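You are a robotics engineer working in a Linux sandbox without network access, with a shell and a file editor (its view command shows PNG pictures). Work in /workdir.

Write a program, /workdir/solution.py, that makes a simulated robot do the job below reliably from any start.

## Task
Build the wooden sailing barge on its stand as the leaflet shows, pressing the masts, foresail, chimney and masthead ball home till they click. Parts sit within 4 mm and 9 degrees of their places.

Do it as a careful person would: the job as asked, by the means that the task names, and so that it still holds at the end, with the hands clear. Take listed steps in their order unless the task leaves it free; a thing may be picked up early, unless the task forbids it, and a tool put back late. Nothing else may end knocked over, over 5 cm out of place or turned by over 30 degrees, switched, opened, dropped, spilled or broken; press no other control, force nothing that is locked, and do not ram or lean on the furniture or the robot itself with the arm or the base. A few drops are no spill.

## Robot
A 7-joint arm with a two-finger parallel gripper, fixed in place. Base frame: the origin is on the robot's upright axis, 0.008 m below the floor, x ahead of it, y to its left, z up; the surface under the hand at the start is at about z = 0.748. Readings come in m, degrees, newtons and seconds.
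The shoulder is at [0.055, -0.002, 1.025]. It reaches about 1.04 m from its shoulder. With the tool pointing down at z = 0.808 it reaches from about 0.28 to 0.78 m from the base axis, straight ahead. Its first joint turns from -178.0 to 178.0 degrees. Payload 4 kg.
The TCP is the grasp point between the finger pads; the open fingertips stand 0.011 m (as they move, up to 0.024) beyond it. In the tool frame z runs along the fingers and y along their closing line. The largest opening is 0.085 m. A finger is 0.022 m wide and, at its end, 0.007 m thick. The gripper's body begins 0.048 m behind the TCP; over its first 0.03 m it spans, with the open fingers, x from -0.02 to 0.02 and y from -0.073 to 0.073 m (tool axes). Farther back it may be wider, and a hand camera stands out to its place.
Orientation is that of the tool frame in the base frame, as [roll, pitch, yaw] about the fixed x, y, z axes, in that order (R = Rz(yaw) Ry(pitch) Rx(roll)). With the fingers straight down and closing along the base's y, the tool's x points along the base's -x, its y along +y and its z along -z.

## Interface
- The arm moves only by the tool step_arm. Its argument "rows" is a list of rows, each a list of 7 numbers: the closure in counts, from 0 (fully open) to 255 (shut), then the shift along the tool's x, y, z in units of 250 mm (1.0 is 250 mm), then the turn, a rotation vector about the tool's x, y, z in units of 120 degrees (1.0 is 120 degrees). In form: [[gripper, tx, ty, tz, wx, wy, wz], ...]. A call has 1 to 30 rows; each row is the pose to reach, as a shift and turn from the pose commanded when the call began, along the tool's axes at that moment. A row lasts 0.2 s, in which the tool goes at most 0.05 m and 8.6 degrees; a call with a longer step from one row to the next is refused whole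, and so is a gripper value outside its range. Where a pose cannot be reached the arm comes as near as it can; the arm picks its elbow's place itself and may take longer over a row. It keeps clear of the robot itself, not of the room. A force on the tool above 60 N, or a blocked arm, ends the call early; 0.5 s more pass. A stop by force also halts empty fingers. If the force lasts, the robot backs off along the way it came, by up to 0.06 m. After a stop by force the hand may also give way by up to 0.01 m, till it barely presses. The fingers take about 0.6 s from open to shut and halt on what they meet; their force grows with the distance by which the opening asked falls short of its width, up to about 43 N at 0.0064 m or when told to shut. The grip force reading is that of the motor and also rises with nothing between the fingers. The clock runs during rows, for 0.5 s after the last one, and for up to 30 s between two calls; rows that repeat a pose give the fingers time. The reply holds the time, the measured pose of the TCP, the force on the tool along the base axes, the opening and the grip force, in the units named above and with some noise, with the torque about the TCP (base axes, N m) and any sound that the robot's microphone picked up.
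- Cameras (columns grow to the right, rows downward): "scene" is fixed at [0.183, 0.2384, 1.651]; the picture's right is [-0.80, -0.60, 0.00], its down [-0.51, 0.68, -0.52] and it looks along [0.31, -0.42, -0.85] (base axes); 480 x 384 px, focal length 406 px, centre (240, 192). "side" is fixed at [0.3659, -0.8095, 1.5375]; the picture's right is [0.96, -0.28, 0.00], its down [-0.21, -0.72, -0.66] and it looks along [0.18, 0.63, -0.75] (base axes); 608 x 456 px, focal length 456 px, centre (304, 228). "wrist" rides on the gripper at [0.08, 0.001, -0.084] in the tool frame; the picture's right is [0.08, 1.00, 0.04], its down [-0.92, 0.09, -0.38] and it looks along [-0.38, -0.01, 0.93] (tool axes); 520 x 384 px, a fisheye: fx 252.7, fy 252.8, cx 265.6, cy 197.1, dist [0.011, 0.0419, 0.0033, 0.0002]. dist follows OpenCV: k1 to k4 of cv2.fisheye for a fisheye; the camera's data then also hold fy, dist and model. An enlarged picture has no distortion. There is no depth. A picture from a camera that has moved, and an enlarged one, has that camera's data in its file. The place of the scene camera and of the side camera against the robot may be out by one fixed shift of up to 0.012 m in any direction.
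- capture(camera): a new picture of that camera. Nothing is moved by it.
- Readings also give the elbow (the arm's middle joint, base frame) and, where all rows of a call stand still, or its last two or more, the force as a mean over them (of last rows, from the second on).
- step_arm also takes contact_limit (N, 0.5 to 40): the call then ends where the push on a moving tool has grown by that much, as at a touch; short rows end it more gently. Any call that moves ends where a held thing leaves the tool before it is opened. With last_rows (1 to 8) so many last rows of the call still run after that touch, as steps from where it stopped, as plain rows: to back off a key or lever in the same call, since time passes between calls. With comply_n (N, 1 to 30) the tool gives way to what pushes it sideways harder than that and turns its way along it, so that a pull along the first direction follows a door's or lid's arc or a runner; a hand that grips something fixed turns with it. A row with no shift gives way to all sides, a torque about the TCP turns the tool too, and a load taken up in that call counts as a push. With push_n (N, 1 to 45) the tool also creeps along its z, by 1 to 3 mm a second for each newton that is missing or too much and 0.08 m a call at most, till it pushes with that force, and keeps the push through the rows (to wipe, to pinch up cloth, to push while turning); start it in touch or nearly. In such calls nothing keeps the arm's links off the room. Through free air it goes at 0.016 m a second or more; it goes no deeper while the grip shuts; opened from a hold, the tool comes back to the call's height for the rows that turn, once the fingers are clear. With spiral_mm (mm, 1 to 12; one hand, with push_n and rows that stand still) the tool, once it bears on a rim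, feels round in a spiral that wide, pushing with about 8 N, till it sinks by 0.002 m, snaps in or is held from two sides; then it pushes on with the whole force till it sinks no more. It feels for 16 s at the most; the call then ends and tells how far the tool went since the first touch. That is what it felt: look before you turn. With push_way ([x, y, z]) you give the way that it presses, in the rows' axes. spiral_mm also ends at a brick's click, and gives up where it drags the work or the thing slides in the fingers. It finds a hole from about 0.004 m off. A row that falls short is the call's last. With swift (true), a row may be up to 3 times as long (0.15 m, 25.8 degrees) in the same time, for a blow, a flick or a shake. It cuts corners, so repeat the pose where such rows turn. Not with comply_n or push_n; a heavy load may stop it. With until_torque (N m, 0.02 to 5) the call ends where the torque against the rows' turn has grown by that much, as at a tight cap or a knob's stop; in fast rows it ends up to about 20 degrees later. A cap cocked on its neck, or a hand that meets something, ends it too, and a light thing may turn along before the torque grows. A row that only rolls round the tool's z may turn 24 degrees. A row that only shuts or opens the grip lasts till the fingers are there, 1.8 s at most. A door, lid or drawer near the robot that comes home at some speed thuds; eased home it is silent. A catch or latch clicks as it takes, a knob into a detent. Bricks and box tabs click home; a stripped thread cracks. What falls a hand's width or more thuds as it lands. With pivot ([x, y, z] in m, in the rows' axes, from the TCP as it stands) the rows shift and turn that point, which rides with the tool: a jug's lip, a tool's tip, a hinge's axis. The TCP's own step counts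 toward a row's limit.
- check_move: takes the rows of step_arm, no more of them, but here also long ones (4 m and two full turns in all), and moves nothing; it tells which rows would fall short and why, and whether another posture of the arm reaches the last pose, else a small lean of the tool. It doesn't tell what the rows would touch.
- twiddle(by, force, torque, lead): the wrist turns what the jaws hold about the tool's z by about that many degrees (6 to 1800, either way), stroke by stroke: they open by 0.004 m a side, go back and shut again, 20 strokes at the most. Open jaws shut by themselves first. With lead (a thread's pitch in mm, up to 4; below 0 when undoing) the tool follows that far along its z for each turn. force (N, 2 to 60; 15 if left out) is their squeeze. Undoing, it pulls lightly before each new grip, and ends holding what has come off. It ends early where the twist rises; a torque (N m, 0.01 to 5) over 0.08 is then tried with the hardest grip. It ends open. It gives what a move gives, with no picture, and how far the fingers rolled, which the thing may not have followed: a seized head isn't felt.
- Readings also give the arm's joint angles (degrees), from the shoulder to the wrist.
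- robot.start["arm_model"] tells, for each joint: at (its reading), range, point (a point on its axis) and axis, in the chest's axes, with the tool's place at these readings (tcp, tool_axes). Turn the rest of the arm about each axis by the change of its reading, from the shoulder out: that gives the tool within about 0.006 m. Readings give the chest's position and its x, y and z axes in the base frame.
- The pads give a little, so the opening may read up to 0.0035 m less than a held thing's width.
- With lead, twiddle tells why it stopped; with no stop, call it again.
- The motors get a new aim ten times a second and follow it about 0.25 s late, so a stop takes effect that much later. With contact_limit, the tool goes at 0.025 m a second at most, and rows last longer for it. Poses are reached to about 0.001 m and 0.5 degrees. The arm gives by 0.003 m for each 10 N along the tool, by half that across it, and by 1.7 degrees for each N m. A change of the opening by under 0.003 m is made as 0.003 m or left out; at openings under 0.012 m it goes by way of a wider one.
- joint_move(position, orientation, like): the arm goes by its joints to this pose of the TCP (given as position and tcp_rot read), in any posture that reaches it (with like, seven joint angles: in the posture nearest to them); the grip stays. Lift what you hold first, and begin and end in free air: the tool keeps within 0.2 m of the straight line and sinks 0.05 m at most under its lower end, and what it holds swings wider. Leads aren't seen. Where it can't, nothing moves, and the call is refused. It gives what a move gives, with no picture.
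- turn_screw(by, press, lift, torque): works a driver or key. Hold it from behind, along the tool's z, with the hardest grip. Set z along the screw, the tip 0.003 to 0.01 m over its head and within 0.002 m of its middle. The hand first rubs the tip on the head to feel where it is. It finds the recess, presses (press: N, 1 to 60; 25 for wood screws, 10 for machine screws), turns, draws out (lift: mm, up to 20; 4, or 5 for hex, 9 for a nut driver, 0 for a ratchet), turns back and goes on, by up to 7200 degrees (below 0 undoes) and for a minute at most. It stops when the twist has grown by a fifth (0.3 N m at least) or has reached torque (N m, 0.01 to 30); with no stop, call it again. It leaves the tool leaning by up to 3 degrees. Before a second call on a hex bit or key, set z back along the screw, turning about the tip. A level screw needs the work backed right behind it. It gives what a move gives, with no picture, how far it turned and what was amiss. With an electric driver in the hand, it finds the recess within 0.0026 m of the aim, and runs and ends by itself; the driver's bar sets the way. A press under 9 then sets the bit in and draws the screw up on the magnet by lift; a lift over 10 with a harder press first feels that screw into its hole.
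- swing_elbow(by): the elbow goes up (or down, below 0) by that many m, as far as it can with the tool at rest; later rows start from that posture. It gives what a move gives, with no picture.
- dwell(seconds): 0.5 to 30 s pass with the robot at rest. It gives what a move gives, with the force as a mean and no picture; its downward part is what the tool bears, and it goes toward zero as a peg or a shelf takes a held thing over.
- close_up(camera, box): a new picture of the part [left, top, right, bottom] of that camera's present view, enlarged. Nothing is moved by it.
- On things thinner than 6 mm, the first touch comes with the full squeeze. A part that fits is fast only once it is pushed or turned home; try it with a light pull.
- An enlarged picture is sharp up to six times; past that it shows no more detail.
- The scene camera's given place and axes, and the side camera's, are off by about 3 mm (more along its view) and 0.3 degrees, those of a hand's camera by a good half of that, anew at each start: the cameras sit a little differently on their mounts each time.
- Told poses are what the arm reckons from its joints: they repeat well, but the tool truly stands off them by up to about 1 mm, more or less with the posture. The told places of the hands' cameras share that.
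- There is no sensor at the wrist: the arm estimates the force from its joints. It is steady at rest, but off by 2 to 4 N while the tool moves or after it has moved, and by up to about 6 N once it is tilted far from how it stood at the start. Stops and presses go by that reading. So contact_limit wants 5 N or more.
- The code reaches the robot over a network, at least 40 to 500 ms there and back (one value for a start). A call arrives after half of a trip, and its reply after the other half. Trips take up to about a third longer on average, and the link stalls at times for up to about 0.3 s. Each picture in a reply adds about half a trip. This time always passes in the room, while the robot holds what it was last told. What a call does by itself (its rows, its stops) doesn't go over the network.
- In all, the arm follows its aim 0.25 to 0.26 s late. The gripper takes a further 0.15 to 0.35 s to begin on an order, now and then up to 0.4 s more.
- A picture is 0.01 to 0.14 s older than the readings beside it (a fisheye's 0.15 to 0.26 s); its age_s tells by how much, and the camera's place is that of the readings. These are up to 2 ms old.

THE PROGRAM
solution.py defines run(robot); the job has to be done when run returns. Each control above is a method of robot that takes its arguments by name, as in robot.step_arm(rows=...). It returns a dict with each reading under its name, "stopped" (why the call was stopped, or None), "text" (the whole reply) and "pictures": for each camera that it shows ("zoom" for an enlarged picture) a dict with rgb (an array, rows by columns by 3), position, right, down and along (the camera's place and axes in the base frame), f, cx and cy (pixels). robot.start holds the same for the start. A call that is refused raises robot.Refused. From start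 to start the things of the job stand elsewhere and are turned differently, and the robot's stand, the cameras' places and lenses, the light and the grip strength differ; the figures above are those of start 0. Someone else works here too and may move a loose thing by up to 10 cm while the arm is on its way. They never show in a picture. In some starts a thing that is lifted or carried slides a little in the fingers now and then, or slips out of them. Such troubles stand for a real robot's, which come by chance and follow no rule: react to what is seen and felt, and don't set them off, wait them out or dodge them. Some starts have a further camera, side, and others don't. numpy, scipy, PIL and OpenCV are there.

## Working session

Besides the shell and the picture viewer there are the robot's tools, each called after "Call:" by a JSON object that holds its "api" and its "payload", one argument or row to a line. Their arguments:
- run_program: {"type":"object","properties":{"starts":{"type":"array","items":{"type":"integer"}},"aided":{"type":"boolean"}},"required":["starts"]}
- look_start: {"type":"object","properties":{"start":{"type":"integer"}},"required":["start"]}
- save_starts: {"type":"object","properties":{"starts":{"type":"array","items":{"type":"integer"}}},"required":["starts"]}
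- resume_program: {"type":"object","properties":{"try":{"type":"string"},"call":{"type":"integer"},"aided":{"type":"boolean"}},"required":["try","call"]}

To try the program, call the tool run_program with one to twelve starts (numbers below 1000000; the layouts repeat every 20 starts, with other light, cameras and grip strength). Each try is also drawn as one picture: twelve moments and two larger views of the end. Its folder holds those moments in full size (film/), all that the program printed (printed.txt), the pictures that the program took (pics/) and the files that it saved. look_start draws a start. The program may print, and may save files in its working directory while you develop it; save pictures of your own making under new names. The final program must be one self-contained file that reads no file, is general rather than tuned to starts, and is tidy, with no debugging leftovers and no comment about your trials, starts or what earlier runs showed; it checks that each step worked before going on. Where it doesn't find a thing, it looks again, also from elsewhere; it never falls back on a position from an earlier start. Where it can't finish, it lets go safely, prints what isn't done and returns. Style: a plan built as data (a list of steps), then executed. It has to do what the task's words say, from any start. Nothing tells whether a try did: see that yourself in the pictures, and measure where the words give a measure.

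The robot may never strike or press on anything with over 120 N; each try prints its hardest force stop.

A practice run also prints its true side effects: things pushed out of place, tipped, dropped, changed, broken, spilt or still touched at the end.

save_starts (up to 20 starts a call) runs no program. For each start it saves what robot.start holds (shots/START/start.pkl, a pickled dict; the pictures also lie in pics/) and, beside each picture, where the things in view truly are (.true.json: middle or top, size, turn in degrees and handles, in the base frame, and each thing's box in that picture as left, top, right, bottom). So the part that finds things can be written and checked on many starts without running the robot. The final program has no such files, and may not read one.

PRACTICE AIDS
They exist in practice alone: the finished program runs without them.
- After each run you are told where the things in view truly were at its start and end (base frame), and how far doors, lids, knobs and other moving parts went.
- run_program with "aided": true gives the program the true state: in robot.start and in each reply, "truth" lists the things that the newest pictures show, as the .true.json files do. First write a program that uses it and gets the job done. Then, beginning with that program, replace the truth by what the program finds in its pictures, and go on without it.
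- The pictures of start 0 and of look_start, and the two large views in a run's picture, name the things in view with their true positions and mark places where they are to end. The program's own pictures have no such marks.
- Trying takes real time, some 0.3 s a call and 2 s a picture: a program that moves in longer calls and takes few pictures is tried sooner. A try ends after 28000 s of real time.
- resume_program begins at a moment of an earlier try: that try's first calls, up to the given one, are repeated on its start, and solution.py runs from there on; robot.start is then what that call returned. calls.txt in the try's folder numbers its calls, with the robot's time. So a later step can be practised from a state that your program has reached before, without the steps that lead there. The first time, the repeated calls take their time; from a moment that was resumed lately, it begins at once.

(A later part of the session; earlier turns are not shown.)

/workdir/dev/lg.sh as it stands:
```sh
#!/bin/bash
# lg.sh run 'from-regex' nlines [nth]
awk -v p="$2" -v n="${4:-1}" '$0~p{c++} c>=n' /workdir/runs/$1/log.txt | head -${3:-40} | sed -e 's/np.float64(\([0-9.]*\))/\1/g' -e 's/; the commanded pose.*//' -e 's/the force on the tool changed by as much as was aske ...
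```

```bash
cd /workdir && dev/lg.sh 025_start77 '^STEP short hatch' 60 | grep -v close_up | cut -c1-200
```

```text
STEP short hatch cover
 #189 sa 9 t 356.90 [557.4 -122.8 882.4] F [-1.6,0.2,-0.7] op 85.1 j [-36,30,-29,109,29,27,84] mF[-1.56,0.18,-0.56]
recognise short hatch cover 1 score 0.87 moved [-0.32 0.1 0. ] axis 0.1 up [-0. 0. 1.] other 0.49 vs truth 
 #191 sa 21 t 362.50 [593.4 -91.9 829.4] F [-0.8,0.1,-0.1] op 85.1 j [-11,44,-2,83,2,53,2] mF[-0.49,0.09,-0.35]
recognise short hatch cover 2 score 0.86 moved [-0.02 0.05 0.01] axis 0.1 up [0. -0. 1.] other 0.00 vs truth 
take short hatch cover cost 0.17 width 40.04 opening 52.04 polar [-10. 542. 785. -0. -0. 2.] put [-17. 665. 833. 0. -0. 104.] axis [0. 1. 0.] tip [0. 0. 4.]
 #193 sa 3 t 364.90 [593.4 -91.9 829.5] F [-0.8,0.1,0.0] op 52.5 j [-11,44,-2,83,2,53,2] mF[-0.8,0.13,-0.08]
 #194 sa 3 t 366.20 [593.7 -91.9 814.4] F [0.0,-0.7,-0.1] op 52.5 j [-11,45,-2,84,2,51,1] mF[0.11,-0.51,-0.44]
 #195 sa 12 cl6 t 369.20 [594.5 -91.4 784.9] F [0.8,0.1,0.2] op 52.5 j [-11,48,-2,85,2,47,1] mF[0.76,0.14,0.23]
 #196 sa 3 t 371.10 [594.6 -91.4 785.2] F [0.8,0.1,0.4] op 40.3 j [-11,48,-2,85,2,47,1] mF[0.75,0.12,0.36]
 #197 sa 5 t 372.80 [593.6 -91.5 816.8] F [0.3,-0.8,-0.9] op 40.3 j [-11,45,-2,84,2,51,1] mF[0.22,-0.81,-0.76]
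watch [-0.09 -0.11 -0.09]
hold short hatch cover [0.76,0.48] [137,97] 0.73 slid [-0.03 -0.18 -0.52] turned [0.26 -3.12 0.14] vs truth 
 #200 sa 17 t 377.70 [694.6 -198. 857.6] F [-0.7,-0.7,-0.2] op 40.3 j [-9,59,20,47,-14,76,-70] mF[-0.38,-0.68,-0.82]
host hull [0.87 0.46 0.32] [-0.03 -0.27 -0. ] boat [0.25 0.19 -0. ]
watch [-0.09 0.1 -0.29]
hold short hatch cover [0.85,0.59] [140,79] 0.80 slid [0.15 0.11 0.1 ] turned [0.1 1.71 -0.01] vs truth 
line_up [0.17 -0.36 12.15] 1.82
 #203 sa 3 cl8 t 380.10 [694.2 -198.8 845.6] F [-0.3,-0.5,-0.6] op 40.3 j [-10,59,19,48,-16,75,-69] mF[-0.34,-0.36,-0.91]
host hull [0.87 0.52 0.53] [-0.02 0.18 -0. ] boat [0.07 0.16 -0. ]
watch [-0.13 0.01 -0.22]
hold short hatch cover [0.83,0.58] [140,79] 0.78 slid [0.2 0.14 0.33] turned [-0.02 2.44 -0.19] vs truth 
line_up [-0.31 -0.53 0.33] 0.81
 #206 sa 7 cl6 t 383.00 [695. -198.6 833.6] F [0.6,0.4,2.0] op 40.3 j [-11,60,18,48,-16,74,-69] mF[0.59,0.29,1.88]
insert short hatch cover off [0.59 0.25 0.84]
 #207 sa 3 t 384.70 [694.6 -198.6 831.3] F [0.4,0.3,-1.0] op 52.5 j [-11,61,18,47,-16,74,-69] mF[0.27,0.17,0.11]
 #208 sa 5 t 386.50 [694.8 -198.2 876.7] F [-0.3,0.6,-0.8] op 52.5 j [-11,58,19,44,-15,80,-70] mF[-0.22,0.45,-0.45]
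 #209 sa 3 t 388.40 [694.8 -198.2 876.6] F [-0.3,0.6,-0.7] op 85.1 j [-11,58,19,44,-15,80,-70] mF[-0.33,0.58,-0.71]
host hull [0.91 0.56 0.88] [0.18 -0.3 -0. ] boat [0.38 0.37 -0. ]
inspect short hatch cover 1 0.94 [0.03 -0.11 -0.23] [0.2 0.45 0.22]
STEP long hatch cover
 #211 sa 13 t 392.00 [424.5 -12.3 897.3] F [-0.6,-0.3,-0.4] op 85.1 j [21,14,27,125,-11,33,-100] mF[-0.86,-0.54,-0.12]
recognise long hatch cover 1 score 0.83 moved [-0.31 -0.12 0.02] axis 0.1 up [0. -0. 1.] other 0.49 vs truth 
 #214 sa 19 t 397.50 [440.4 -51.2 821.7] F [-0.2,-0.4,-1.3] op 85.1 j [-6,33,6,109,-8,45,-13] mF[0.02,-0.49,-1.99]
recognise long hatch cover 2 score 0.84 moved [0.16 0.1 -0.08] axis 0.0 up [-0. -0. 1.] other 0.00 vs truth 
take long hatch cover cost 0.20 width 40.00 opening 52.00 polar [-7. 378. 777. 3. 7. -23.] put [-9. 649. 834. -7. -1. 95.] axis [0. 1. 0.] tip [0. 0. 5.]
 #216 sa 3 t 400.10 [440.5 -51.2 821.9] F [-0.2,-0.5,-1.4] op 52.5 j [-6,33,6,109,-8,45,-13] mF[-0.22,-0.43,-1.38]
 #217 sa 3 t 401.40 [438.7 -50.4 807.2] F [0.2,-0.6,-0.9] op 52.5 j [-6,35,6,110,-8,43,-13] mF[0.32,-0.6,-1.16]
 #218 sa 13 cl6 t 404.60 [435. -48.2 777.4] F [-0.3,-0.1,-0.8] op 52.5 j [-6,38,5,112,-9,38,-12] mF[-0.27,-0.07,-0.85]
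 #219 sa 3 t 406.30 [435.1 -48.2 777.6] F [-0.4,-0.2,-0.2] op 40.3 j [-6,38,5,112,-9,38,-12] mF[-0.37,-0.1,-0.71]
 #220 sa 5 t 408.00 [434.5 -48. 809.3] F [0.8,-0.2,-1.2] op 40.3 j [-6,34,6,111,-8,42,-13] mF[0.67,-0.29,-1.06]
watch [0. 0. 0.]
hold long hatch cover [0.88,0.21] [144,114] 0.63 slid [-0.26 -0.08 -0.23] turned [-0.06 -0.19 0. ] vs truth 
 #223 sa 22 t 413.90 [700.7 -101.1 859.1] F [0.0,0.1,0.2] op 40.3 j [-12,57,-16,52,21,73,83] mF[-0.02,0.05,-0.7]
host hull [0.92 0.71 0.92] [-0.48 -3.86 -0. ] boat [4.4 0.13 0. ]
```

```bash
cd /workdir && dev/lg.sh 025_start70 '^STEP foresail' 330 | grep -E 'push|take|insert|inspect|TROUBLE|STEP' | sed -e 's/ j \[[^]]*\]//' -e "s/{'push_n': \([0-9]*\)}/p\1/" -e 's/ t [0-9.]*//' -e 's/ F \[[^]]*\]//' | head -60 | cut -c1-170; grep -h "^take foresail" runs/025_*/log.txt | cut -c1-200
```

```text
STEP foresail
take foresail cost 2.08 width 3.52 opening 15.52 polar [-32. 708. 845. -15. -8. 118.] put [-20. 660. 895. -15. -4. 106.] axis [0. 1. 0.] tip [-63. 0. 74.]
insert foresail off [0.22 -0.09 0.62]
 #555 sa 4 p13 [681.7 -221. 894.9] op 3.6 mF[-2.55,4.51,10.66]
 #556 sa 25 p19 [683.1 -220. 892.8] op 3.6 mF[-1.99,6.31,17.65]
 #557 sa 25 p25 [683.5 -219.4 891.7] op 3.6 mF[-1.8,8.54,23.52]
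 #558 sa 25 p31 [684. -220.9 890.5] op 3.6 mF[0.42,8.46,30.04]
 #559 sa 25 p38 [683.6 -222.9 879.1] op 4.1 mF[0.85,7.44,35.41]
 #560 sa 8 p4 [682.6 -224. 880.2] op 3.6 mF[2.96,2.2,5.28]
 #561 sa 3 p4 [683. -224. 880.3] op 3.6 mF[1.21,3.03,4.64]
inspect foresail 1 0.54 [-0.01 0.14 -1.08] [2.2 -4.48 -0.14]
push 1.20 [-26. 686. 866. -8. -6. -54.] [8. 0. 47.] [1. 0.3 0.2]
 #582 sa 4 p13 [680.9 -297.1 864.9] op 0.0 mF[-1.09,2.77,9.98]
 #583 sa 25 p19 [681.4 -297.6 864.8] op 0.0 mF[-0.66,2.58,18.79]
 #584 sa 25 p25 [681.9 -298.2 863.4] op 0.0 mF[-0.5,0.76,24.8]
 #585 sa 25 p31 [680.7 -304.9 858.1] op 0.0 mF[-2.71,-4.29,30.72]
 #586 sa 8 p4 [680.2 -295.3 865.2] op 0.0 mF[1.28,1.77,6.83]
inspect foresail 1 0.80 [-0.07 0.37 1.2 ] [1.78 -1.65 0.4 ]
push 1.20 [-26. 686. 866. -8. -6. -55.] [8. 0. 47.] [1. 0.3 0.2]
 #595 sa 4 p13 [680.6 -296.6 864.8] op 0.0 mF[-0.2,2.34,10.13]
 #596 sa 25 p19 [681.7 -296.9 864.9] op 0.0 mF[-0.27,2.84,19.33]
 #597 sa 25 p25 [681.3 -299.1 862.6] op 0.0 mF[-1.32,0.2,24.54]
 #598 sa 25 p31 [681.1 -301.9 859.7] op 0.0 mF[-0.12,-2.93,31.1]
 #599 sa 8 p4 [679.4 -294.4 865. ] op 0.0 mF[1.37,0.62,6.57]
inspect foresail 1 0.75 [-0.11 0.47 0.8 ] [1.81 -1.72 0.76]
TROUBLE foresail it does not click home
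take foresail cost 0.62 width 7.41 opening 19.41 polar [-25. 684. 845. -1. -3. -69.] put [-25. 686. 844. -0. -0. -70.] axis [0. -1. 0.] tip [0. 0. 23.]
insert foresail off [0.45 -0.15 3.12]
 #624 sa 4 p13 [681. -291.1 845. ] op 7.2 mF[-2.42,1.76,9.84]
 #625 sa 25 p19 [682.4 -292.5 844.5] op 7.2 mF[-4.49,1.9,18.49]
 #626 sa 25 p25 [682.1 -293.9 841.5] op 7.2 mF[-2.64,-0.85,24.04]
 #627 sa 25 p31 [681.9 -297.2 833.9] op 7.7 mF[-1.76,-6.31,29.13]
 #628 sa 8 p4 [681.6 -291.6 839.3] op 7.7 mF[2.72,-1.27,6.08]
inspect foresail 1 0.77 [0.02 0.1 -0.3 ] [0.5 1.01 -0.8 ]
push 1.20 [-26. 688. 866. -8. -6. -53.] [8. 0. 47.] [1. 0.3 0.2]
 #649 sa 4 p13 [682.1 -296.6 865. ] op 0.0 mF[-0.54,1.46,10.26]
 #650 sa 25 p19 [683.4 -296.7 864.5] op 0.0 mF[-0.59,2.54,17.95]
 #651 sa 25 p25 [683. -299.1 862.7] op 0.0 mF[-0.52,0.54,25.21]
 #652 sa 25 p31 [682.7 -301.2 860.8] op 0.0 mF[-0.64,-4.57,30.71]
 #653 sa 25 p38 [682.1 -306.9 855.3] op 0.0 mF[0.28,-11.26,37.3]
 #654 sa 8 p4 [681.3 -294.5 864. ] op 0.0 mF[1.89,-0.74,8.33] heard: snap
inspect foresail 1 0.82 [-0.03 0.3 -0.56] [0.16 0.12 0.49]
STEP main mast
take main mast cost 0.94 width 7.46 opening 19.46 polar [-33. 808. 902. 13. -26. 30.] put [-18. 651. 949. 7. -29. 15.] axis [1. 0. 0.] tip [0. 5. 131.]
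insert main mast off [-0.24 0.16 2.42]
 #681 sa 4 p13 [682.3 -196.8 950.5] op 7.2 mF[-2.11,4.25,8.94]
 #682 sa 25 p19 [681.9 -196.6 949.3] op 7.2 mF[-5.94,4.29,17.99] heard: snap
 #683 sa 8 p4 [681.6 -196.6 949.2] op 7.2 mF[-2.07,3.37,6.24]
inspect main mast 1 0.71 [-0.01 0.01 1.12] [-0.04 -0.02 0.32]
STEP small mast
take small mast cost 2.67 width 7.45 opening 19.45 polar [6. 715. 864. -4. -14. -10.] put [-3. 630. 911. -0. -15. 0.] axis [1. 0. 0.] tip [0. -0. 91.]
insert small mast off [0.41 0.35 2.79]
 #725 sa 4 p13 [690.6 -34.9 912.7] op 7.2 mF[-1.45,1.95,10.43]
 #726 sa 25 p19 [690.8 -33.8 909.9] op 7.7 mF[-2.8,2.57,17.65] heard: snap
 #727 sa 8 p4 [689.9 -33.6 909.8] op 7.7 mF[1.51,2.91,6.16]
inspect small mast 1 0.87 [0.06 0.06 0.74] [-0.02 -0.02 -1.27]
STEP topsail
take topsail cost 0.44 width 14.61 opening 26.61 polar [-49. 491. 775. 20. 2. -86.] put [-17. 656. 954. -15. -4. 104.] axis [0. 1. 0.] tip [3. 0. 10.]
take foresail cost 1.52 width 3.57 opening 15.57 polar [-24. 630. 812.  -2.  -1. -64.] put [-10. 589. 862.  -0.  -0. -77.] axis [ 0. -1.  0.] tip [-32.   0.  42.]
take foresail cost 2.08 width 3.67 opening 15.67 polar [-32. 713. 852. -14.  -8. 121.] put [-20. 656. 904. -14.  -5. 108.] axis [0. 1. 0.] tip [-66.   0.  78.]
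take foresail cost 3.34 width 3.75 opening 15.75 polar [-29. 750. 840. -35. -17. 115.] put [-17. 705. 893. -37.  -9. 103.] axis [0. 1. 0.] tip [-64.   0.  82.]
take foresail cost 3.41 width 3.61 opening 15.61 polar [-24. 774. 853. -33. -19. 120.] put [-13. 718. 904. -35. -12. 109.] axis [0. 1. 0.] tip [-61.   0.  78.]
take foresail cost 1.54 width 3.63 opening 15.63 polar [-21. 667. 823.  -1.  -1. 115.] put [ -7. 627. 873.   0.  -0. 102.] axis [0. 1. 0.] tip [-33.   0.  43.]
take foresail cost 1.55 width 3.60 opening 15.60 polar [-29. 655. 821.  -8.  -4. 116.] put [-15. 612. 871.  -7.  -2. 102.] axis [0. 1. 0.] tip [-32.   0.  45.]
take foresail cost 0.88 width 7.96 opening 19.96 polar [-26. 709. 813.  -8.  -4. -63.] put [-13. 662. 865.  -7.  -2. -76.] axis [ 0. -1.  0.] tip [ 1.  0. 31.]
take foresail cost 2.99 width 3.71 opening 15.71 polar [-27. 736. 850. -29. -13. 114.] put [-15. 695. 903. -29.  -6. 102.] axis [0. 1. 0.] tip [-64.   0.  80.]
take foresail cost 2.47 width 3.58 opening 15.58 polar [-25. 742. 846. -20. -12. 121.] put [-13. 685. 896. -21.  -8. 110.] axis [0. 1. 0.] tip [-63.   0.  76.]
take foresail cost 2.08 width 3.52 opening 15.52 polar [-32. 708. 845. -15.  -8. 118.] put [-20. 660. 895. -15.  -4. 106.] axis [0. 1. 0.] tip [-63.   0.  74.]
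take foresail cost 0.62 width 7.41 opening 19.41 polar [-25. 684. 845.  -1.  -3. -69.] put [-25. 686. 844.  -0.  -0. -70.] axis [ 0. -1.  0.] tip [ 0.  0. 23.]
take foresail cost 2.13 width 3.51 opening 15.51 polar [-29. 703. 855. -15.  -7. 115.] put [-17. 664. 904. -15.  -3. 103.] axis [0. 1. 0.] tip [-63.   0.  74.]
```

```bash
cd /workdir && for f in $(grep -l "slipped out" runs/0{1,2}*/log.txt); do echo "== $f"; grep -B4 "TROUBLE.*slipped out" $f | grep -E "step_arm|TROUBLE" | sed -e 's/ j \[[^]]*\]//' -e 's/ F \[[^]]*\]//' -e 's/; the commanded.*//' -e 's/mean force: \[[^]]*\]//' -e 's/  */ /g' | cut -c1-170; done 2>&1 | tail -60
```

```text
== runs/013_start0/log.txt
 #146 step_arm 3 t 369.40 [ 520.9 -183.5 819.2] op 36.4 
 #147 step_arm 13 {'contact_limit': 6} t 372.80 [ 527.2 -178.4 790.4] op 36.4 
 #148 step_arm 3 t 374.80 [ 527.2 -178.4 790.4] op 24.8 
 #149 step_arm 5 t 376.60 [ 526.5 -178.6 821.9] op 0.0 stopped in row 5: the held thing left the tool
TROUBLE port leeboard it slipped out of the fingers
 #314 step_arm 12 t 740.30 [577.9 -40.9 870.8] op 34.0 stopped in row 4: the held thing left the tool
 #315 step_arm 6 t 742.40 [577.8 -40.7 951.3] op 0.0 
TROUBLE deck cabin it slipped out of the fingers
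 #398 step_arm 17 t 914.00 [ 527.4 -201.7 882.2] op 19.2
 #399 step_arm 17 t 916.40 [ 608. -196.7 883.3] op 0.0 heard: thud stopped in row 8: the held thing left the tool
TROUBLE barrel it slipped out of the fingers
== runs/013_start13/log.txt
 #145 step_arm 5 t 288.70 [495.1 493.8 812.1] op 24.8 
 #147 step_arm 21 t 291.50 [577.7 399.2 864. ] op 0.0 heard: thud stopped in row 8: the held thing left the tool
TROUBLE starboard leeboard it slipped out of the fingers
== runs/014_start15/log.txt
 #320 step_arm 18 t 515.90 [659.8 39.7 869.2] op 0.0 
TROUBLE deck cabin it slipped out of the fingers
 #344 step_arm 16 t 553.50 [441.5 217.6 866.4] op 4.9 heard: thud stopped in row 6: the held thing left the tool
 #345 step_arm 6 t 555.20 [441.6 218. 946. ] op 0.0 
TROUBLE deck cabin it slipped out of the fingers
== runs/018_start44/log.txt
 #399 step_arm 14 t 616.60 [ 539.4 -342.9 871.1] op 0.0 stopped in row 5: the held thing left the tool
TROUBLE lifebuoy it slipped out of the fingers
== runs/018_start45/log.txt
 #263 step_arm 16 t 466.00 [ 439.9 -183.1 875.3] op 28.0 heard: thud stopped in row 7: the held thing left the tool
 #264 step_arm 6 t 467.80 [ 440. -183.3 955.5] op 0.0 
TROUBLE long hatch cover it slipped out of the fingers
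== runs/018_start50/log.txt
 #110 step_arm 3 t 236.50 [ 483.6 -335.4 807.8] op 35.6 
 #111 step_arm 12 {'contact_limit': 6} t 239.70 [ 495.1 -334.7 780.5] op 35.6 
 #112 step_arm 3 t 241.40 [ 495.1 -334.8 780.5] op 24.1 
 #113 step_arm 5 t 243.00 [ 495.6 -334.7 812.7] op 0.0 stopped in row 5: the held thing left the tool
TROUBLE port leeboard it slipped out of the fingers
== runs/018_start54/log.txt
 #164 step_arm 22 t 367.40 [468.4 65.1 816.6] op 0.0 stopped in row 9: the held thing left the tool
TROUBLE starboard leeboard it slipped out of the fingers
 #228 step_arm 16 t 483.20 [592.3 145.1 895.1] op 0.0 stopped in row 11: the held thing left the tool
TROUBLE rudder it slipped out of the fingers
 #742 step_arm 21 t 1416.30 [ 693.2 -147.3 1032.1] op 0.0 heard: thud stopped in row 17: the held thing left the tool
TROUBLE topsail it slipped out of the fingers
== runs/018_start57/log.txt
 #507 step_arm 9 t 768.80 [714.9 17.7 956.1] op 0.0 heard: thud stopped in row 6: the held thing left the tool
TROUBLE small mast it slipped out of the fingers
== runs/025_start51/log.txt
 #72 step_arm 22 t 131.90 [ 490.8 -226.9 827.4] op 0.0 heard: thud stopped in row 22: the held thing left the tool
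TROUBLE topsail it slipped out of the fingers
== runs/025_start59/log.txt
 #352 step_arm 17 t 629.40 [605.4 10.5 887.3] op 0.0 heard: thud stopped in row 14: the held thing left the tool
TROUBLE barrel it slipped out of the fingers
 #471 step_arm 7 {'contact_limit': 6} t 831.50 [704.1 -66.9 843.3] op 16.8 stopped in row 3: the force on the tool changed by as much as was asked
 #472 step_arm 7 {'contact_limit': 9} t 833.00 [703.3 -67.1 843.4] op 16.8 stopped in row 4: the force on the tool changed by as much as was asked
 #473 step_arm 7 {'contact_limit': 12} t 834.50 [704.3 -66.5 843.3] op 16.8 stopped in row 5: the force on the tool changed by as much as was asked
 #474 step_arm 4 {'push_n': 9, 'spiral_mm': 3} t 836.30 [703.7 -72. 834.5] op 0.0 stopped in row 4: the held thing left the tool
TROUBLE barrel it slipped out of the fingers
```

```bash
cd /workdir && grep -E "^(STEP|TROUBLE|take|recognise|search|push|inspect)" runs/025_start42/log.txt | awk '/^STEP barrel/{c++} c>=1' | grep -E "barrel|topsail|push|search" | sed -e 's/vs truth//' -e 's/  */ /g' -e 's/\[ /[/g' | cut -c1-210 | head -90
```

```text
STEP barrel
recognise barrel 1 score 0.91 moved [-0.25 0.19 -0. ] axis 0.2 up [0. -0. 1.] other 0.82 
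recognise barrel 2 score 0.90 moved [0.01 0.25 0.14] axis 0.1 up [0. -0. 1.] other 0.82 
take barrel cost 0.62 width 18.76 opening 30.76 polar [-12. 305. 769. 1. 15. -3.] put [-2. 576. 841. 14. 5. -70.] axis [0. 1. 0.] tip [1. 0. 7.]
inspect barrel 1 0.91 [0.14 -0.17 0.19] [-0.04 -0.27 0.23]
STEP barrel
recognise barrel 1 score 0.93 moved [0.21 0.36 -0.01] axis 0.1 up [0. 0. 1.] other 0.85 
recognise barrel 2 score 0.91 moved [-0.11 0.07 0.23] axis 0.0 up [0. 0. 1.] other 0.82 
take barrel cost 0.47 width 18.76 opening 30.76 polar [3. 317. 768. 1. 7. -7.] put [0. 574. 840. 7. 0. -88.] axis [0. 1. 0.] tip [1. 0. 5.]
inspect barrel 1 0.88 [0.12 -0.46 0.29] [0.36 0.04 0.28]
STEP barrel
recognise barrel 1 score 0.95 moved [0.07 -0.3 -0.01] axis 0.1 up [0. 0. 1.] other 0.87 
recognise barrel 2 score 0.88 moved [-0.12 0.13 0.22] axis 0.0 up [0. 0. 1.] other 0.80 
take barrel cost 0.34 width 18.76 opening 30.76 polar [-30. 365. 768. -5. 6. 43.] put [3. 573. 840. 7. -0. -90.] axis [0. 1. 0.] tip [1. 0. 5.]
inspect barrel 1 0.87 [0.04 -0.05 -0.46] [-0. -0.44 0.89]
STEP barrel
recognise barrel 1 score 0.88 moved [-0.32 -0.2 0.02] axis 0.4 up [0.87 -0.5 -0.04] other 0.79 
recognise barrel 2 score 0.86 moved [0.28 0.18 -0.21] axis 0.7 up [0.87 -0.5 -0.04] other 0.61 
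take barrel cost 7.62 width 18.76 opening 30.76 polar [-26. 403. 767. -2. 4. 28.] put [-17. 482. 776. -6. 1. 80.] axis [0. 1. 0.] tip [5. 0. 12.]
recognise barrel 1 score 0.80 moved [0.13 -0.7 0.43] axis 0.2 up [-1. -0. -0.03] other 0.68 
recognise barrel 2 score 0.82 moved [-0.01 0.15 -0.45] axis 0.3 up [-1. -0. -0.04] other 0.68 
take barrel cost 5.37 width 18.76 opening 30.76 polar [-19. 480. 775. 39. -6. -98.] put [7. 575. 837. -52. 4. -95.] axis [0. 1. 0.] tip [0. 0. 12.]
TROUBLE barrel the fingers did not close on it squarely
recognise barrel 1 score 0.81 moved [-2.44 28.95 0.4 ] axis 82.7 up [0.87 -0.5 -0.03] other 0.78 
recognise barrel 2 score 0.80 moved [0.68 0.5 -0.67] axis 176.5 up [0.95 -0.31 0.08] other 0.79 
take barrel cost 7.76 width 18.76 opening 30.76 polar [-14. 471. 775. -1. -5. -8.] put [-17. 482. 776. 2. -0. -100.] axis [0. 1. 0.] tip [-5. 0. 11.]
recognise barrel 1 score 0.87 moved [-0.61 -1.38 -0.11] axis 0.3 up [1. 0. -0.03] other 0.79 
recognise barrel 2 score 0.90 moved [0.03 0.19 -0.27] axis 0.5 up [1. 0. -0.04] other 0.64 
take barrel cost 5.47 width 18.76 opening 30.76 polar [-19. 480. 775. 40. -6. -98.] put [7. 575. 837. -52. 4. -95.] axis [0. 1. 0.] tip [0. 0. 12.]
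TROUBLE barrel the fingers did not close on it squarely
search masthead 0.99 [199. -159. -40.] 0 ; topsail 0.92 [69. -120. -36.] 5 ; lifebuoy 0.87 [-114. -271. -53.] 0 ; chimney 0.73 [-206. -256. -50.] 86 ; barrel 0.72 [125. -60. -40.] 91 ; missing []
recognise barrel 1 score 0.85 moved [-0.55 -0.23 -0.35] axis 3.0 up [0.85 -0.52 -0.08] other 0.79 
recognise barrel 2 score 0.87 moved [0.03 0.18 0.17] axis 2.2 up [0.87 -0.5 -0.04] other 0.79 
take barrel cost 10.90 width 18.76 opening 24.76 polar [-14. 528. 778. 4. -15. 89.] put [-17. 482. 779. -6. 1. -100.] axis [0. 1. 0.] tip [-2. 0. 12.]
recognise barrel 1 score 0.87 moved [1.58 -2.64 -0.38] axis 1.2 up [0.87 -0.5 -0.04] other 0.79 
recognise barrel 2 score 0.88 moved [-0. 0.23 -0.33] axis 0.4 up [0.87 -0.5 -0.04] other 0.79 
take barrel cost 5.36 width 18.76 opening 30.76 polar [-19. 482. 775. 39. -6. -99.] put [7. 575. 837. -52. 4. -95.] axis [0. 1. 0.] tip [0. 0. 12.]
TROUBLE barrel the fingers did not close on it squarely
recognise barrel 1 score 0.84 moved [20.74 29.22 -0.05] axis 23.0 up [0.93 -0.35 0.08] other 0.77 
recognise barrel 2 score 0.87 moved [-0.11 -0.14 0.14] axis 0.6 up [0.89 -0.44 0.09] other 0.79 
take barrel cost 4.50 width 18.76 opening 30.76 polar [-14. 490. 776. 26. -19. -125.] put [7. 575. 836. -52. 4. -94.] axis [0. 1. 0.] tip [-1. 0. 11.]
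inspect barrel 1 0.73 [-0.47 -0.05 4. ] [0.33 -5.02 1.94]
inspect barrel 2 0.56 [-0.96 -0.35 3.62] [0.07 1.24 -1.21]
TROUBLE barrel it did not stay on its seat
search masthead 0.99 [199. -159. -40.] 0 ; topsail 0.92 [69. -120. -36.] 5 ; lifebuoy 0.87 [-115. -271. -53.] 0 ; chimney 0.77 [-206. -256. -50.] 86 ; missing []
recognise barrel 1 score 0.92 moved [0.47 -1.32 -5.36] axis 1.3 up [-0. -0. 1.] other 0.00 
recognise barrel 2 score 0.93 moved [-0.25 0.18 1.69] axis 0.4 up [0.01 -0. 1. ] other 0.00 
take barrel cost 0.07 width 18.76 opening 30.76 polar [5. 574. 839. 0. -0. -93.] put [5. 574. 839. -0. -0. -93.] axis [0. 1. 0.] tip [0. 0. 4.]
inspect barrel 1 0.93 [0.21 0.22 0.14] [-0.16 -0.51 1.08]
STEP topsail
recognise topsail 1 score 0.92 moved [1.33 -0.49 -0.01] axis 0.2 up [0.09 0. 1. ] other 0.63 
push 0.53 [-9. 488. 804. 8. -6. -126.] [-10. -2. 36.] [-0.7 -0.7 -0.1]
TROUBLE topsail there is no room to grasp it
recognise topsail 1 score 0.92 moved [46.66 0.05 0.01] axis 0.3 up [0.09 -0. 1. ] other 0.72 
push 0.53 [-9. 488. 804. 8. -6. -126.] [-10. -2. 36.] [-0.7 -0.7 -0.1]
TROUBLE topsail there is no room to grasp it
search masthead 0.99 [199. -159. -40.] 0 ; topsail 0.85 [70. -120. -36.] 5 ; missing []
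recognise topsail 1 score 0.83 moved [0.22 0.43 -0.06] axis 0.1 up [0.09 0. 1. ] other 0.59 
push 0.53 [-8. 487. 804. -8. -6. 128.] [-10. 2. 36.] [-0.5 0.9 -0.1]
TROUBLE topsail there is no room to grasp it
recognise topsail 1 score 0.87 moved [46.12 -0.31 0. ] axis 0.1 up [0.09 0. 1. ] other 0.68 
push 0.53 [-8. 487. 804. -8. -6. 128.] [-10. 2. 36.] [-0.5 0.9 -0.1]
TROUBLE topsail there is no room to grasp it
search masthead 0.99 [200. -159. -40.] 0 ; topsail 0.85 [70. -120. -36.] 5 ; missing []
recognise topsail 1 score 0.82 moved [0.08 -0.06 -0.05] axis 0.1 up [0.09 0. 1. ] other 0.59 
push 0.53 [-8. 487. 804. -8. -6. 128.] [-10. 2. 36.] [-0.5 0.9 -0.1]
TROUBLE topsail there is no room to grasp it
recognise topsail 1 score 0.87 moved [46.47 0.68 0.01] axis 0.1 up [0.09 0. 1. ] other 0.71 
push 0.53 [-8. 486. 804. -8. -6. 128.] [-10. 2. 36.] [-0.5 0.9 -0.1]
TROUBLE topsail there is no room to grasp it
search masthead 0.99 [199. -159. -40.] 0 ; topsail 0.84 [70. -120. -36.] 5 ; missing []
recognise topsail 1 score 0.82 moved [-0.09 0.2 -0.02] axis 0.1 up [0.09 0. 1. ] other 0.58 
push 0.53 [-8. 487. 804. -8. -6. 128.] [-10. 2. 36.] [-0.5 0.9 -0.1]
TROUBLE topsail there is no room to grasp it
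```

```bash
cd /workdir; dev/lg.sh 025_start42 '^STEP topsail' 20 | sed -e 's/ j \[[^]]*\]//' -e 's/ F \[[^]]*\]//' | cut -c1-170; grep -E "^take topsail" runs/025_start42/log.txt; dev/lg.sh 025_start42 'take barrel cost 5.37' 7 | sed -e 's/ j \[[^]]*\]//' -e 's/ F \[[^]]*\]//' | cut -c1-170; echo; dev/lg.sh 025_start59 'TROUBLE' 150 | grep -E "^(TROUBLE|search|recog|take|hold|line_up|insert|host)| cl6" | sed -e 's/ j \[[^]]*\]//' -e 's/ F \[[^]]*\]//' -e 's/vs truth//' | cut -c1-190
```

```text
STEP topsail
 #730 sa 8 t 1367.60 [453.5 -53.9 877.8] op 85.1 mF[0.45,0.97,-1.19]
 #731 close_up wrist
 #732 close_up wrist
recognise topsail 1 score 0.92 moved [1.33 -0.49 -0.01] axis 0.2 up [0.09 0. 1. ] other 0.63 vs truth 
push 0.53 [-9. 488. 804. 8. -6. -126.] [-10. -2. 36.] [-0.7 -0.7 -0.1]
 #733 sa 5 t 1376.30 [453.6 -54. 877.9] op 85.1 mF[0.3,1.11,-0.44]
 #734 sa 3 t 1378.60 [453.6 -54. 877.9] op 0.0 mF[0.31,1.11,-0.45]
 #735 sa 23 t 1383.90 [542.4 -75.3 821.4] op 0.0 mF[-1.59,0.76,-0.63]
 #736 sa 9 cl6 t 1386.40 [542.6 -75.8 802.6] op 0.0 mF[-1.96,-0.31,1.95]
 #737 sa 4 {'push_n': 6} t 1387.90 [543. -75.8 802.3] op 0.0 mF[-1.94,-0.24,5.07]
 #738 sa 8 {'push_n': 4} t 1390.20 [542.7 -75.8 802.4] op 0.0 mF[-1.68,0.05,4.4]
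 #739 sa 16 cl10 t 1394.10 [487.7 -75.9 800.5] op 0.0 mF[-0.94,0.35,-0.34]
 #740 sa 7 t 1396.20 [487. -75.7 832.8] op 0.0 mF[-2.16,0.04,0.28]
TROUBLE topsail there is no room to grasp it
 #741 sa 3 t 1398.30 [486.9 -75.7 832.6] op 85.1 mF[-2.08,0.07,0.11]
 #742 sa 8 t 1400.70 [488.9 -37.3 891.5] op 85.1 mF[-1.39,-0.29,-0.54]
 #743 close_up wrist
recognise topsail 1 score 0.92 moved [46.66 0.05 0.01] axis 0.3 up [0.09 -0. 1. ] other 0.72 vs truth 
push 0.53 [-9. 488. 804. 8. -6. -126.] [-10. -2. 36.] [-0.7 -0.7 -0.1]
take topsail cost 3.26 width 14.86 opening 26.86 polar [   1.  666.  790.    9.   -3. -108.] put [ -8. 503. 790.  -1.  10.   8.] axis [ 0. -1. -0.] tip [-2.  0. 18.]
take barrel cost 5.37 width 18.76 opening 30.76 polar [-19. 480. 775. 39. -6. -98.] put [7. 575. 837. -52. 4. -95.] axis [0. 1. 0.] tip [0. 0. 12.]
 #419 sa 3 t 792.70 [501.5 -181.1 810.8] op 30.3 mF[-1.88,-1.31,-0.27]
 #420 sa 3 t 794.00 [505.4 -172.1 797.3] op 30.3 mF[-1.45,-0.09,0.14]
 #421 sa 12 cl6 t 797.10 [513.6 -155.4 774.9] op 30.3 mF[-1.4,0.04,0.73]
 #422 sa 3 t 798.80 [513.7 -155.4 775. ] op 0.0 mF[-1.59,0.03,1.23]
 #423 sa 3 t 800.40 [513.7 -155.4 775. ] op 30.7 mF[-1.65,0.21,0.86]
 #424 sa 6 t 802.30 [500.9 -181.2 809.8] op 30.7 mF[-2.79,-1.85,-0.93]

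TROUBLE barrel it slipped out of the fingers
recognise barrel 1 score 0.96 moved [0.14 -0.44 0.96] axis 0.2 up [0. 0. 1.] other 0.88  
recognise barrel 2 score 0.94 moved [0.05 -0.05 -0.17] axis 0.1 up [0. 0. 1.] other 0.87  
take barrel cost 0.11 width 18.55 opening 30.55 polar [8. 450. 767. 0. -0. -107.] put [-0. 643. 830. 0. -0. 96.] axis [0. 1. 0.] tip [0. 0. 4.]
 #360 sa 13 cl6 t 646.20 [505.4 64.2 767.8] op 30.8 mF[-1.77,0.4,1.76]
hold barrel [0.98,0.45] [146,80] 0.90 slid [1.04 -0.09 -0.85] turned [0.1 -0.51 0.07]  
host long hatch cover [0.97 0.67 0.95] [-0.01 -0.42 0. ] boat [0.53 -0.13 0. ]
hold barrel [0.97,0.79] [141,88] 0.90 slid [-0.06 0.09 0.17] turned [0.01 0.02 0.02]  
line_up [0.11 0.9 11.76] 0.26
host long hatch cover [0.96 0.72 0.76] [0.19 0.05 0. ] boat [0.49 0.07 0. ]
hold barrel [0.95,0.79] [142,91] 0.88 slid [-0.06 0.07 0.18] turned [0.07 0.04 0.02]  
line_up [-0.25 0.59 0.18] 0.33
 #372 sa 9 cl6 t 658.70 [703.8 0.2 830.6] op 18.4 mF[-2.74,0.36,4.04]
insert barrel off [0.66 -0.23 1.05]
host long hatch cover [0.93 0.91 0.7 ] [0.24 0.76 0. ] boat [-0.26 0.4 -0. ]
recognise barrel 1 score 0.96 moved [-0.35 -0.06 0.01] axis 0.0 up [0. -0. 1.] other 0.87  
recognise barrel 2 score 0.94 moved [0.08 -0.02 -0.08] axis 0.1 up [0. 0. 1.] other 0.86  
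take barrel cost 0.05 width 18.55 opening 30.55 polar [-38. 598. 759. 0. -0. -113.] put [-2. 646. 830. 0. -0. 98.] axis [0. 1. 0.] tip [0. 0. 4.]
 #385 sa 13 cl6 t 680.40 [533.1 -366. 758.9] op 30.4 mF[-0.98,0.49,1.51]
hold barrel [0.95,0.0] [153,0] 0.95 slid [0.45 0.01 0.4 ] turned [-0.14 -0.13 0.02]  
host long hatch cover [0.99 0.97 0.97] [-0.23 0.16 -0. ] boat [-0.45 0.18 -0. ]
hold barrel [0.98,0.7] [149,45] 0.92 slid [0.54 -0.02 0.23] turned [0.09 -0.32 -0.01]  
line_up [0.56 -0.27 12.63] 0.27
host long hatch cover [0.99 0.97 0.97] [0.04 -0.15 -0. ] boat [-0.29 0.21 -0. ]
hold barrel [0.96,0.86] [148,45] 0.93 slid [0.51 0.04 0.18] turned [0.03 -0.47 -0. ]  
line_up [-0.23 -0.28 0.19] 0.36
 #398 sa 9 cl6 t 699.10 [705.9 -23.1 830.8] op 18.9 mF[-2.45,0.6,3.8]
insert barrel off [0.05 -0.38 0.25]
host long hatch cover [0.94 0.92 0.91] [-0.26 0.1 -0. ] boat [-0.43 -0.05 -0. ]
search barrel 0.71 [35. -78. -40.] 91 ; missing []
recognise barrel 1 score 0.86 moved [-0.3 0.13 0.01] axis 0.3 up [0.87 -0.5 -0.04] other 0.84  
recognise barrel 2 score 0.81 moved [0.47 -0.75 -0.87] axis 2.5 up [0.93 -0.36 -0.08] other 0.81  
take barrel cost 9.61 width 22.36 opening 34.36 polar [-7. 573. 770. 8. -13. -132.] put [-4. 532. 772. 2. -1. -23.] axis [0. 0. 1.] tip [-1. 0. 11.]
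 #416 sa 13 cl6 t 741.00 [628.1 -72.8 770.2] op 34.3 mF[-1.07,-0.51,1.7]
hold barrel [0.91,0.59] [116,31] 0.84 slid [0.27 -0.02 0.21] turned [-0.25 0.7 0.25]  
 #422 sa 16 cl6 t 755.40 [589.9 -40.5 771.4] op 22.4 mF[-2.92,0.65,4.16]
recognise barrel 1 score 0.86 moved [2.1 -2.05 0.85] axis 0.8 up [0.87 -0.5 -0.04] other 0.84  
recognise barrel 2 score 0.78 moved [-0.05 0.11 -0.22] axis 0.3 up [0.87 -0.5 -0.03] other 0.64  
take barrel cost 5.14 width 18.55 opening 30.55 polar [-6. 528. 768. 37. -14. -111.] put [-6. 643. 828. 50. -17. 72.] axis [0. 1. 0.] tip [0. 0. 11.]
 #434 sa 12 cl6 t 787.00 [584.6 -55.5 767.3] op 30.4 mF[-4.73,-0.41,2.88]
hold barrel [0.94,0.0] [164,0] 0.94 slid [0.78 -0. 0.66] turned [-0.07 -1.99 -0.09]  
host long hatch cover [0.94 0.73 0.66] [0.63 -0.02 0. ] boat [-0.34 0.59 -0. ]
hold barrel [0.38,0.0] [152,0] 0.74 slid [0.45 0.74 4.22] turned [0.25 -0.34 0.6 ]  
line_up [1.39 2.08 9.83] 1.73
host long hatch cover [0.86 0.84 0.8 ] [0.13 -0.6 0. ] boat [0.29 0.65 -0. ]
hold barrel [0.78,0.0] [154,0] 0.82 slid [-0.01 -0.09 -0.01] turned [0.3 -1.19 0.4 ]  
line_up [-0.5 -0.13 -0.36] 1.24
 #447 sa 10 cl6 t 803.60 [698.2 -64.7 843.1] op 16.8 stopped in row 6: touch
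 #448 sa 7 cl6 t 804.90 [698.2 -64.9 843.1] op 16.8 stopped in row 3: touch
```

```bash
cd /workdir && cat dev/lib.py; cat dev/show.py; cat dev/exp.sh; ls dev
```

```text
import glob,pickle,json,sys,os,time
os.environ['OPENBLAS_NUM_THREADS']='1'
for _f in sorted(glob.glob('/workdir/src/*.py')): exec(compile(open(_f).read(),_f,'exec'))
sys.path.insert(0,'/workdir/dev')
from mont import mont
np.set_printoptions(precision=2,suppress=True,linewidth=200)
def draw(shape,T,v,im=None,col=(255,0,255),most=900,r=10):
    im=v.rgb.copy() if im is None else im
    i=shape.visible_dots(apply(inverse(T),v.eye),most)
    for u in v.project(apply(T,shape.dots[i])): cv2.circle(im,tuple(int(x) for x in np.rint(np.clip(u,-1e4,1e4)*16)),r,col,-1,cv2.LINE_AA,4)
    return im
def loadall(name):
    out=[]
    try:
        f=open(name,'rb')
        while True: out.append(pickle.load(f))
    except Exception: return out
WATCH={}
def loadrec(folder):
    WATCH.clear(); WATCH.update({w[0]:w[1:] for w in loadall(folder+'/watch.pkl')}); return loadall(folder+'/rec.pkl')
def pic(p): return dict(p,rgb=cv2.imdecode(p['rgb'],1)) if p['rgb'].ndim<3 else p
def toolof(r): return pose(np.array(r['position'])*1000,Rotation.from_euler('xyz',r['tcp_rot'],degrees=True).as_matrix())
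def recviews(rec,mount=np.eye(4),which=None):
    V={}; c0=inverse(toolof(rec[0][2]))@camera_pose(rec[0][2]['pictures']['wrist'])
    for n,(name,kw,r) in enumerate(rec):
        if 'position' in r: tool=toolof(r); op=r['opening']*1000
        if name=='close_up' and (which is None or n in which):
            if kw['camera']!='wrist':
                v=V[n]=View(pic(r['pictures']['zoom']),np.eye(4)); v.n=n; v.truth=r.get('truth')
                if n in WATCH: v.remount(WATCH[n][0]@inverse(v.told)); v.covered=cv2.imdecode(WATCH[n][1],0)
                continue
            tool=camera_pose(r['pictures']['zoom'])@inverse(c0); v=V[n]=View(pic(r['pictures']['zoom']),tool,mount); v.truth=r.get('truth'); v.n=n
            v.paint(v.covered,apply(tool,box_corners(finger_boxes(op))),1+v.f/200)
    return V
TN={'port leeboard':'leeboard','starboard leeboard':'leeboard','barrel':'toy barrel','chimney':'stove chimney'}
def things(t): return t['things'] if isinstance(t,dict) else (t or [])
def versus(p,truth):
    c=[np.array(t['centre'])*1000 for t in truth if t['name']==TN.get(p.name,p.name)]
    return min((p.middle()-x for x in c),key=np.linalg.norm) if c else None
def crop(v,shape,T,size=240,half=None,text=''):
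    c=apply(T,shape.middle); half=(half or shape.radius*1.3+5)*v.zoom_at(c); u=v.project(c); k=size/2/half
    M=np.array([[k,0,size/2-k*u[0]],[0,k,size/2-k*u[1]]]); im=cv2.warpAffine(v.rgb,M,(size,size),flags=cv2.INTER_CUBIC)
    i=shape.visible_dots(apply(inverse(T),v.eye),250)
    for q in v.project(apply(T,shape.dots[i])): cv2.circle(im,tuple(int(x) for x in np.rint((M[:,:2]@q+M[:,2])*16)),10,(255,0,255),-1,cv2.LINE_AA,4)
    cv2.putText(im,text,(2,14),0,.45,(0,0,0),3); cv2.putText(im,text,(2,14),0,.45,(255,255,255),1)
    return im
def LOG(*a): print(*[('%.2f'%x if isinstance(x,(float,np.floating)) else x) for x in a])
def SHOW(*a): pass
def TRUTH(p): return None
def fakehand(rec,b,m):
    st=dict(rec[0][2]); st['pictures']={k:pic(v) for k,v in st['pictures'].items()}
    h=Hand(type('R',(),dict(start=st))); h.bench=b; h.mount=m; return h
# show.py run from to [cols] [size]  : overlays of SHOW records with call numbers in range
exec(open('/workdir/dev/lib.py').read())
d='/workdir/runs/'+sys.argv[1]; T,k,m=pickle.load(open(d+'/cal.pkl','rb')); b=Bench(T,k); rec=loadrec(d)
S=[]; f=open(d+'/show.pkl','rb')
while True:
    try: S.append(pickle.load(f))
    except Exception: break
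a,e=int(sys.argv[2]),int(sys.argv[3]); V=recviews(rec,m,range(a,e+1)); ims=[]
for n,v in V.items():
    im=v.rgb.copy(); t=str(n)
    for tag,no,vs,name,P,score,parts in S:
        if vs[0]==n or (tag=='hold' and n in vs): draw(b.shapes[name],P,v,im,most=300,r=14); t+=' %s %.2f'%(tag[:5],score)
    cv2.putText(im,t,(4,26),0,.9,(0,0,0),5); cv2.putText(im,t,(4,26),0,.9,(255,255,255),2); ims.append(im)
mont(ims,cols=int(sys.argv[4]) if len(sys.argv)>4 else 4,size=int(sys.argv[5]) if len(sys.argv)>5 else 330)
#!/bin/bash
cat /workdir/src/a_geometry.py /workdir/src/d_arm.py - > /workdir/solution.py <<'F'

def mk(robot, closure=255.0):
    a = Arm.__new__(Arm); a.robot = robot; a.clicked = False; a.note(robot.start); a.aim, a.rests, a.closure = a.tool, 1, closure
    note = a.note; R0 = a.tool[:3, :3]
    def n(r):
        note(r); print((a.tool[:3, 3]).round(1), turn_vector(a.tool[:3, :3] @ R0.T).round(1), r['force'], r.get('heard'), r['stopped'], round(a.opening, 1))
    a.note = n
    print(a.tool[:3, 3].round(1), robot.start['force'])
    return a
F
cat >> /workdir/solution.py
cal.pkl
clicks.py
collect_base.py
colours.py
ed.py
exp.sh
fit_ball.py
fit_ball2.py
fit_barrel.py
fit_hull.py
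fit_parts.py
fit_stand.py
holds.py
layouts.pkl
leaf.py
lg.sh
lib.py
mk_layouts.py
mont.py
ortho.py
p_press.py
par_barrel.json
par_board.json
par_buoy.json
par_cabin.json
par_chimney.json
par_fore.json
par_hull.json
par_lee.json
par_longh.json
par_mainm.json
par_rudder.json
par_shorth.json
par_smallm.json
par_topsail.json
par_windlass.json
pm.py
poses.pkl
poses_all.pkl
prof.py
rec.py
show.py
sim.py
simmast.py
stat.py
sub.py
t_board.py
t_hold.py
t_plan.py
t_spot.py
t_un.py
t_v.py
why.py
x_survey.py
```

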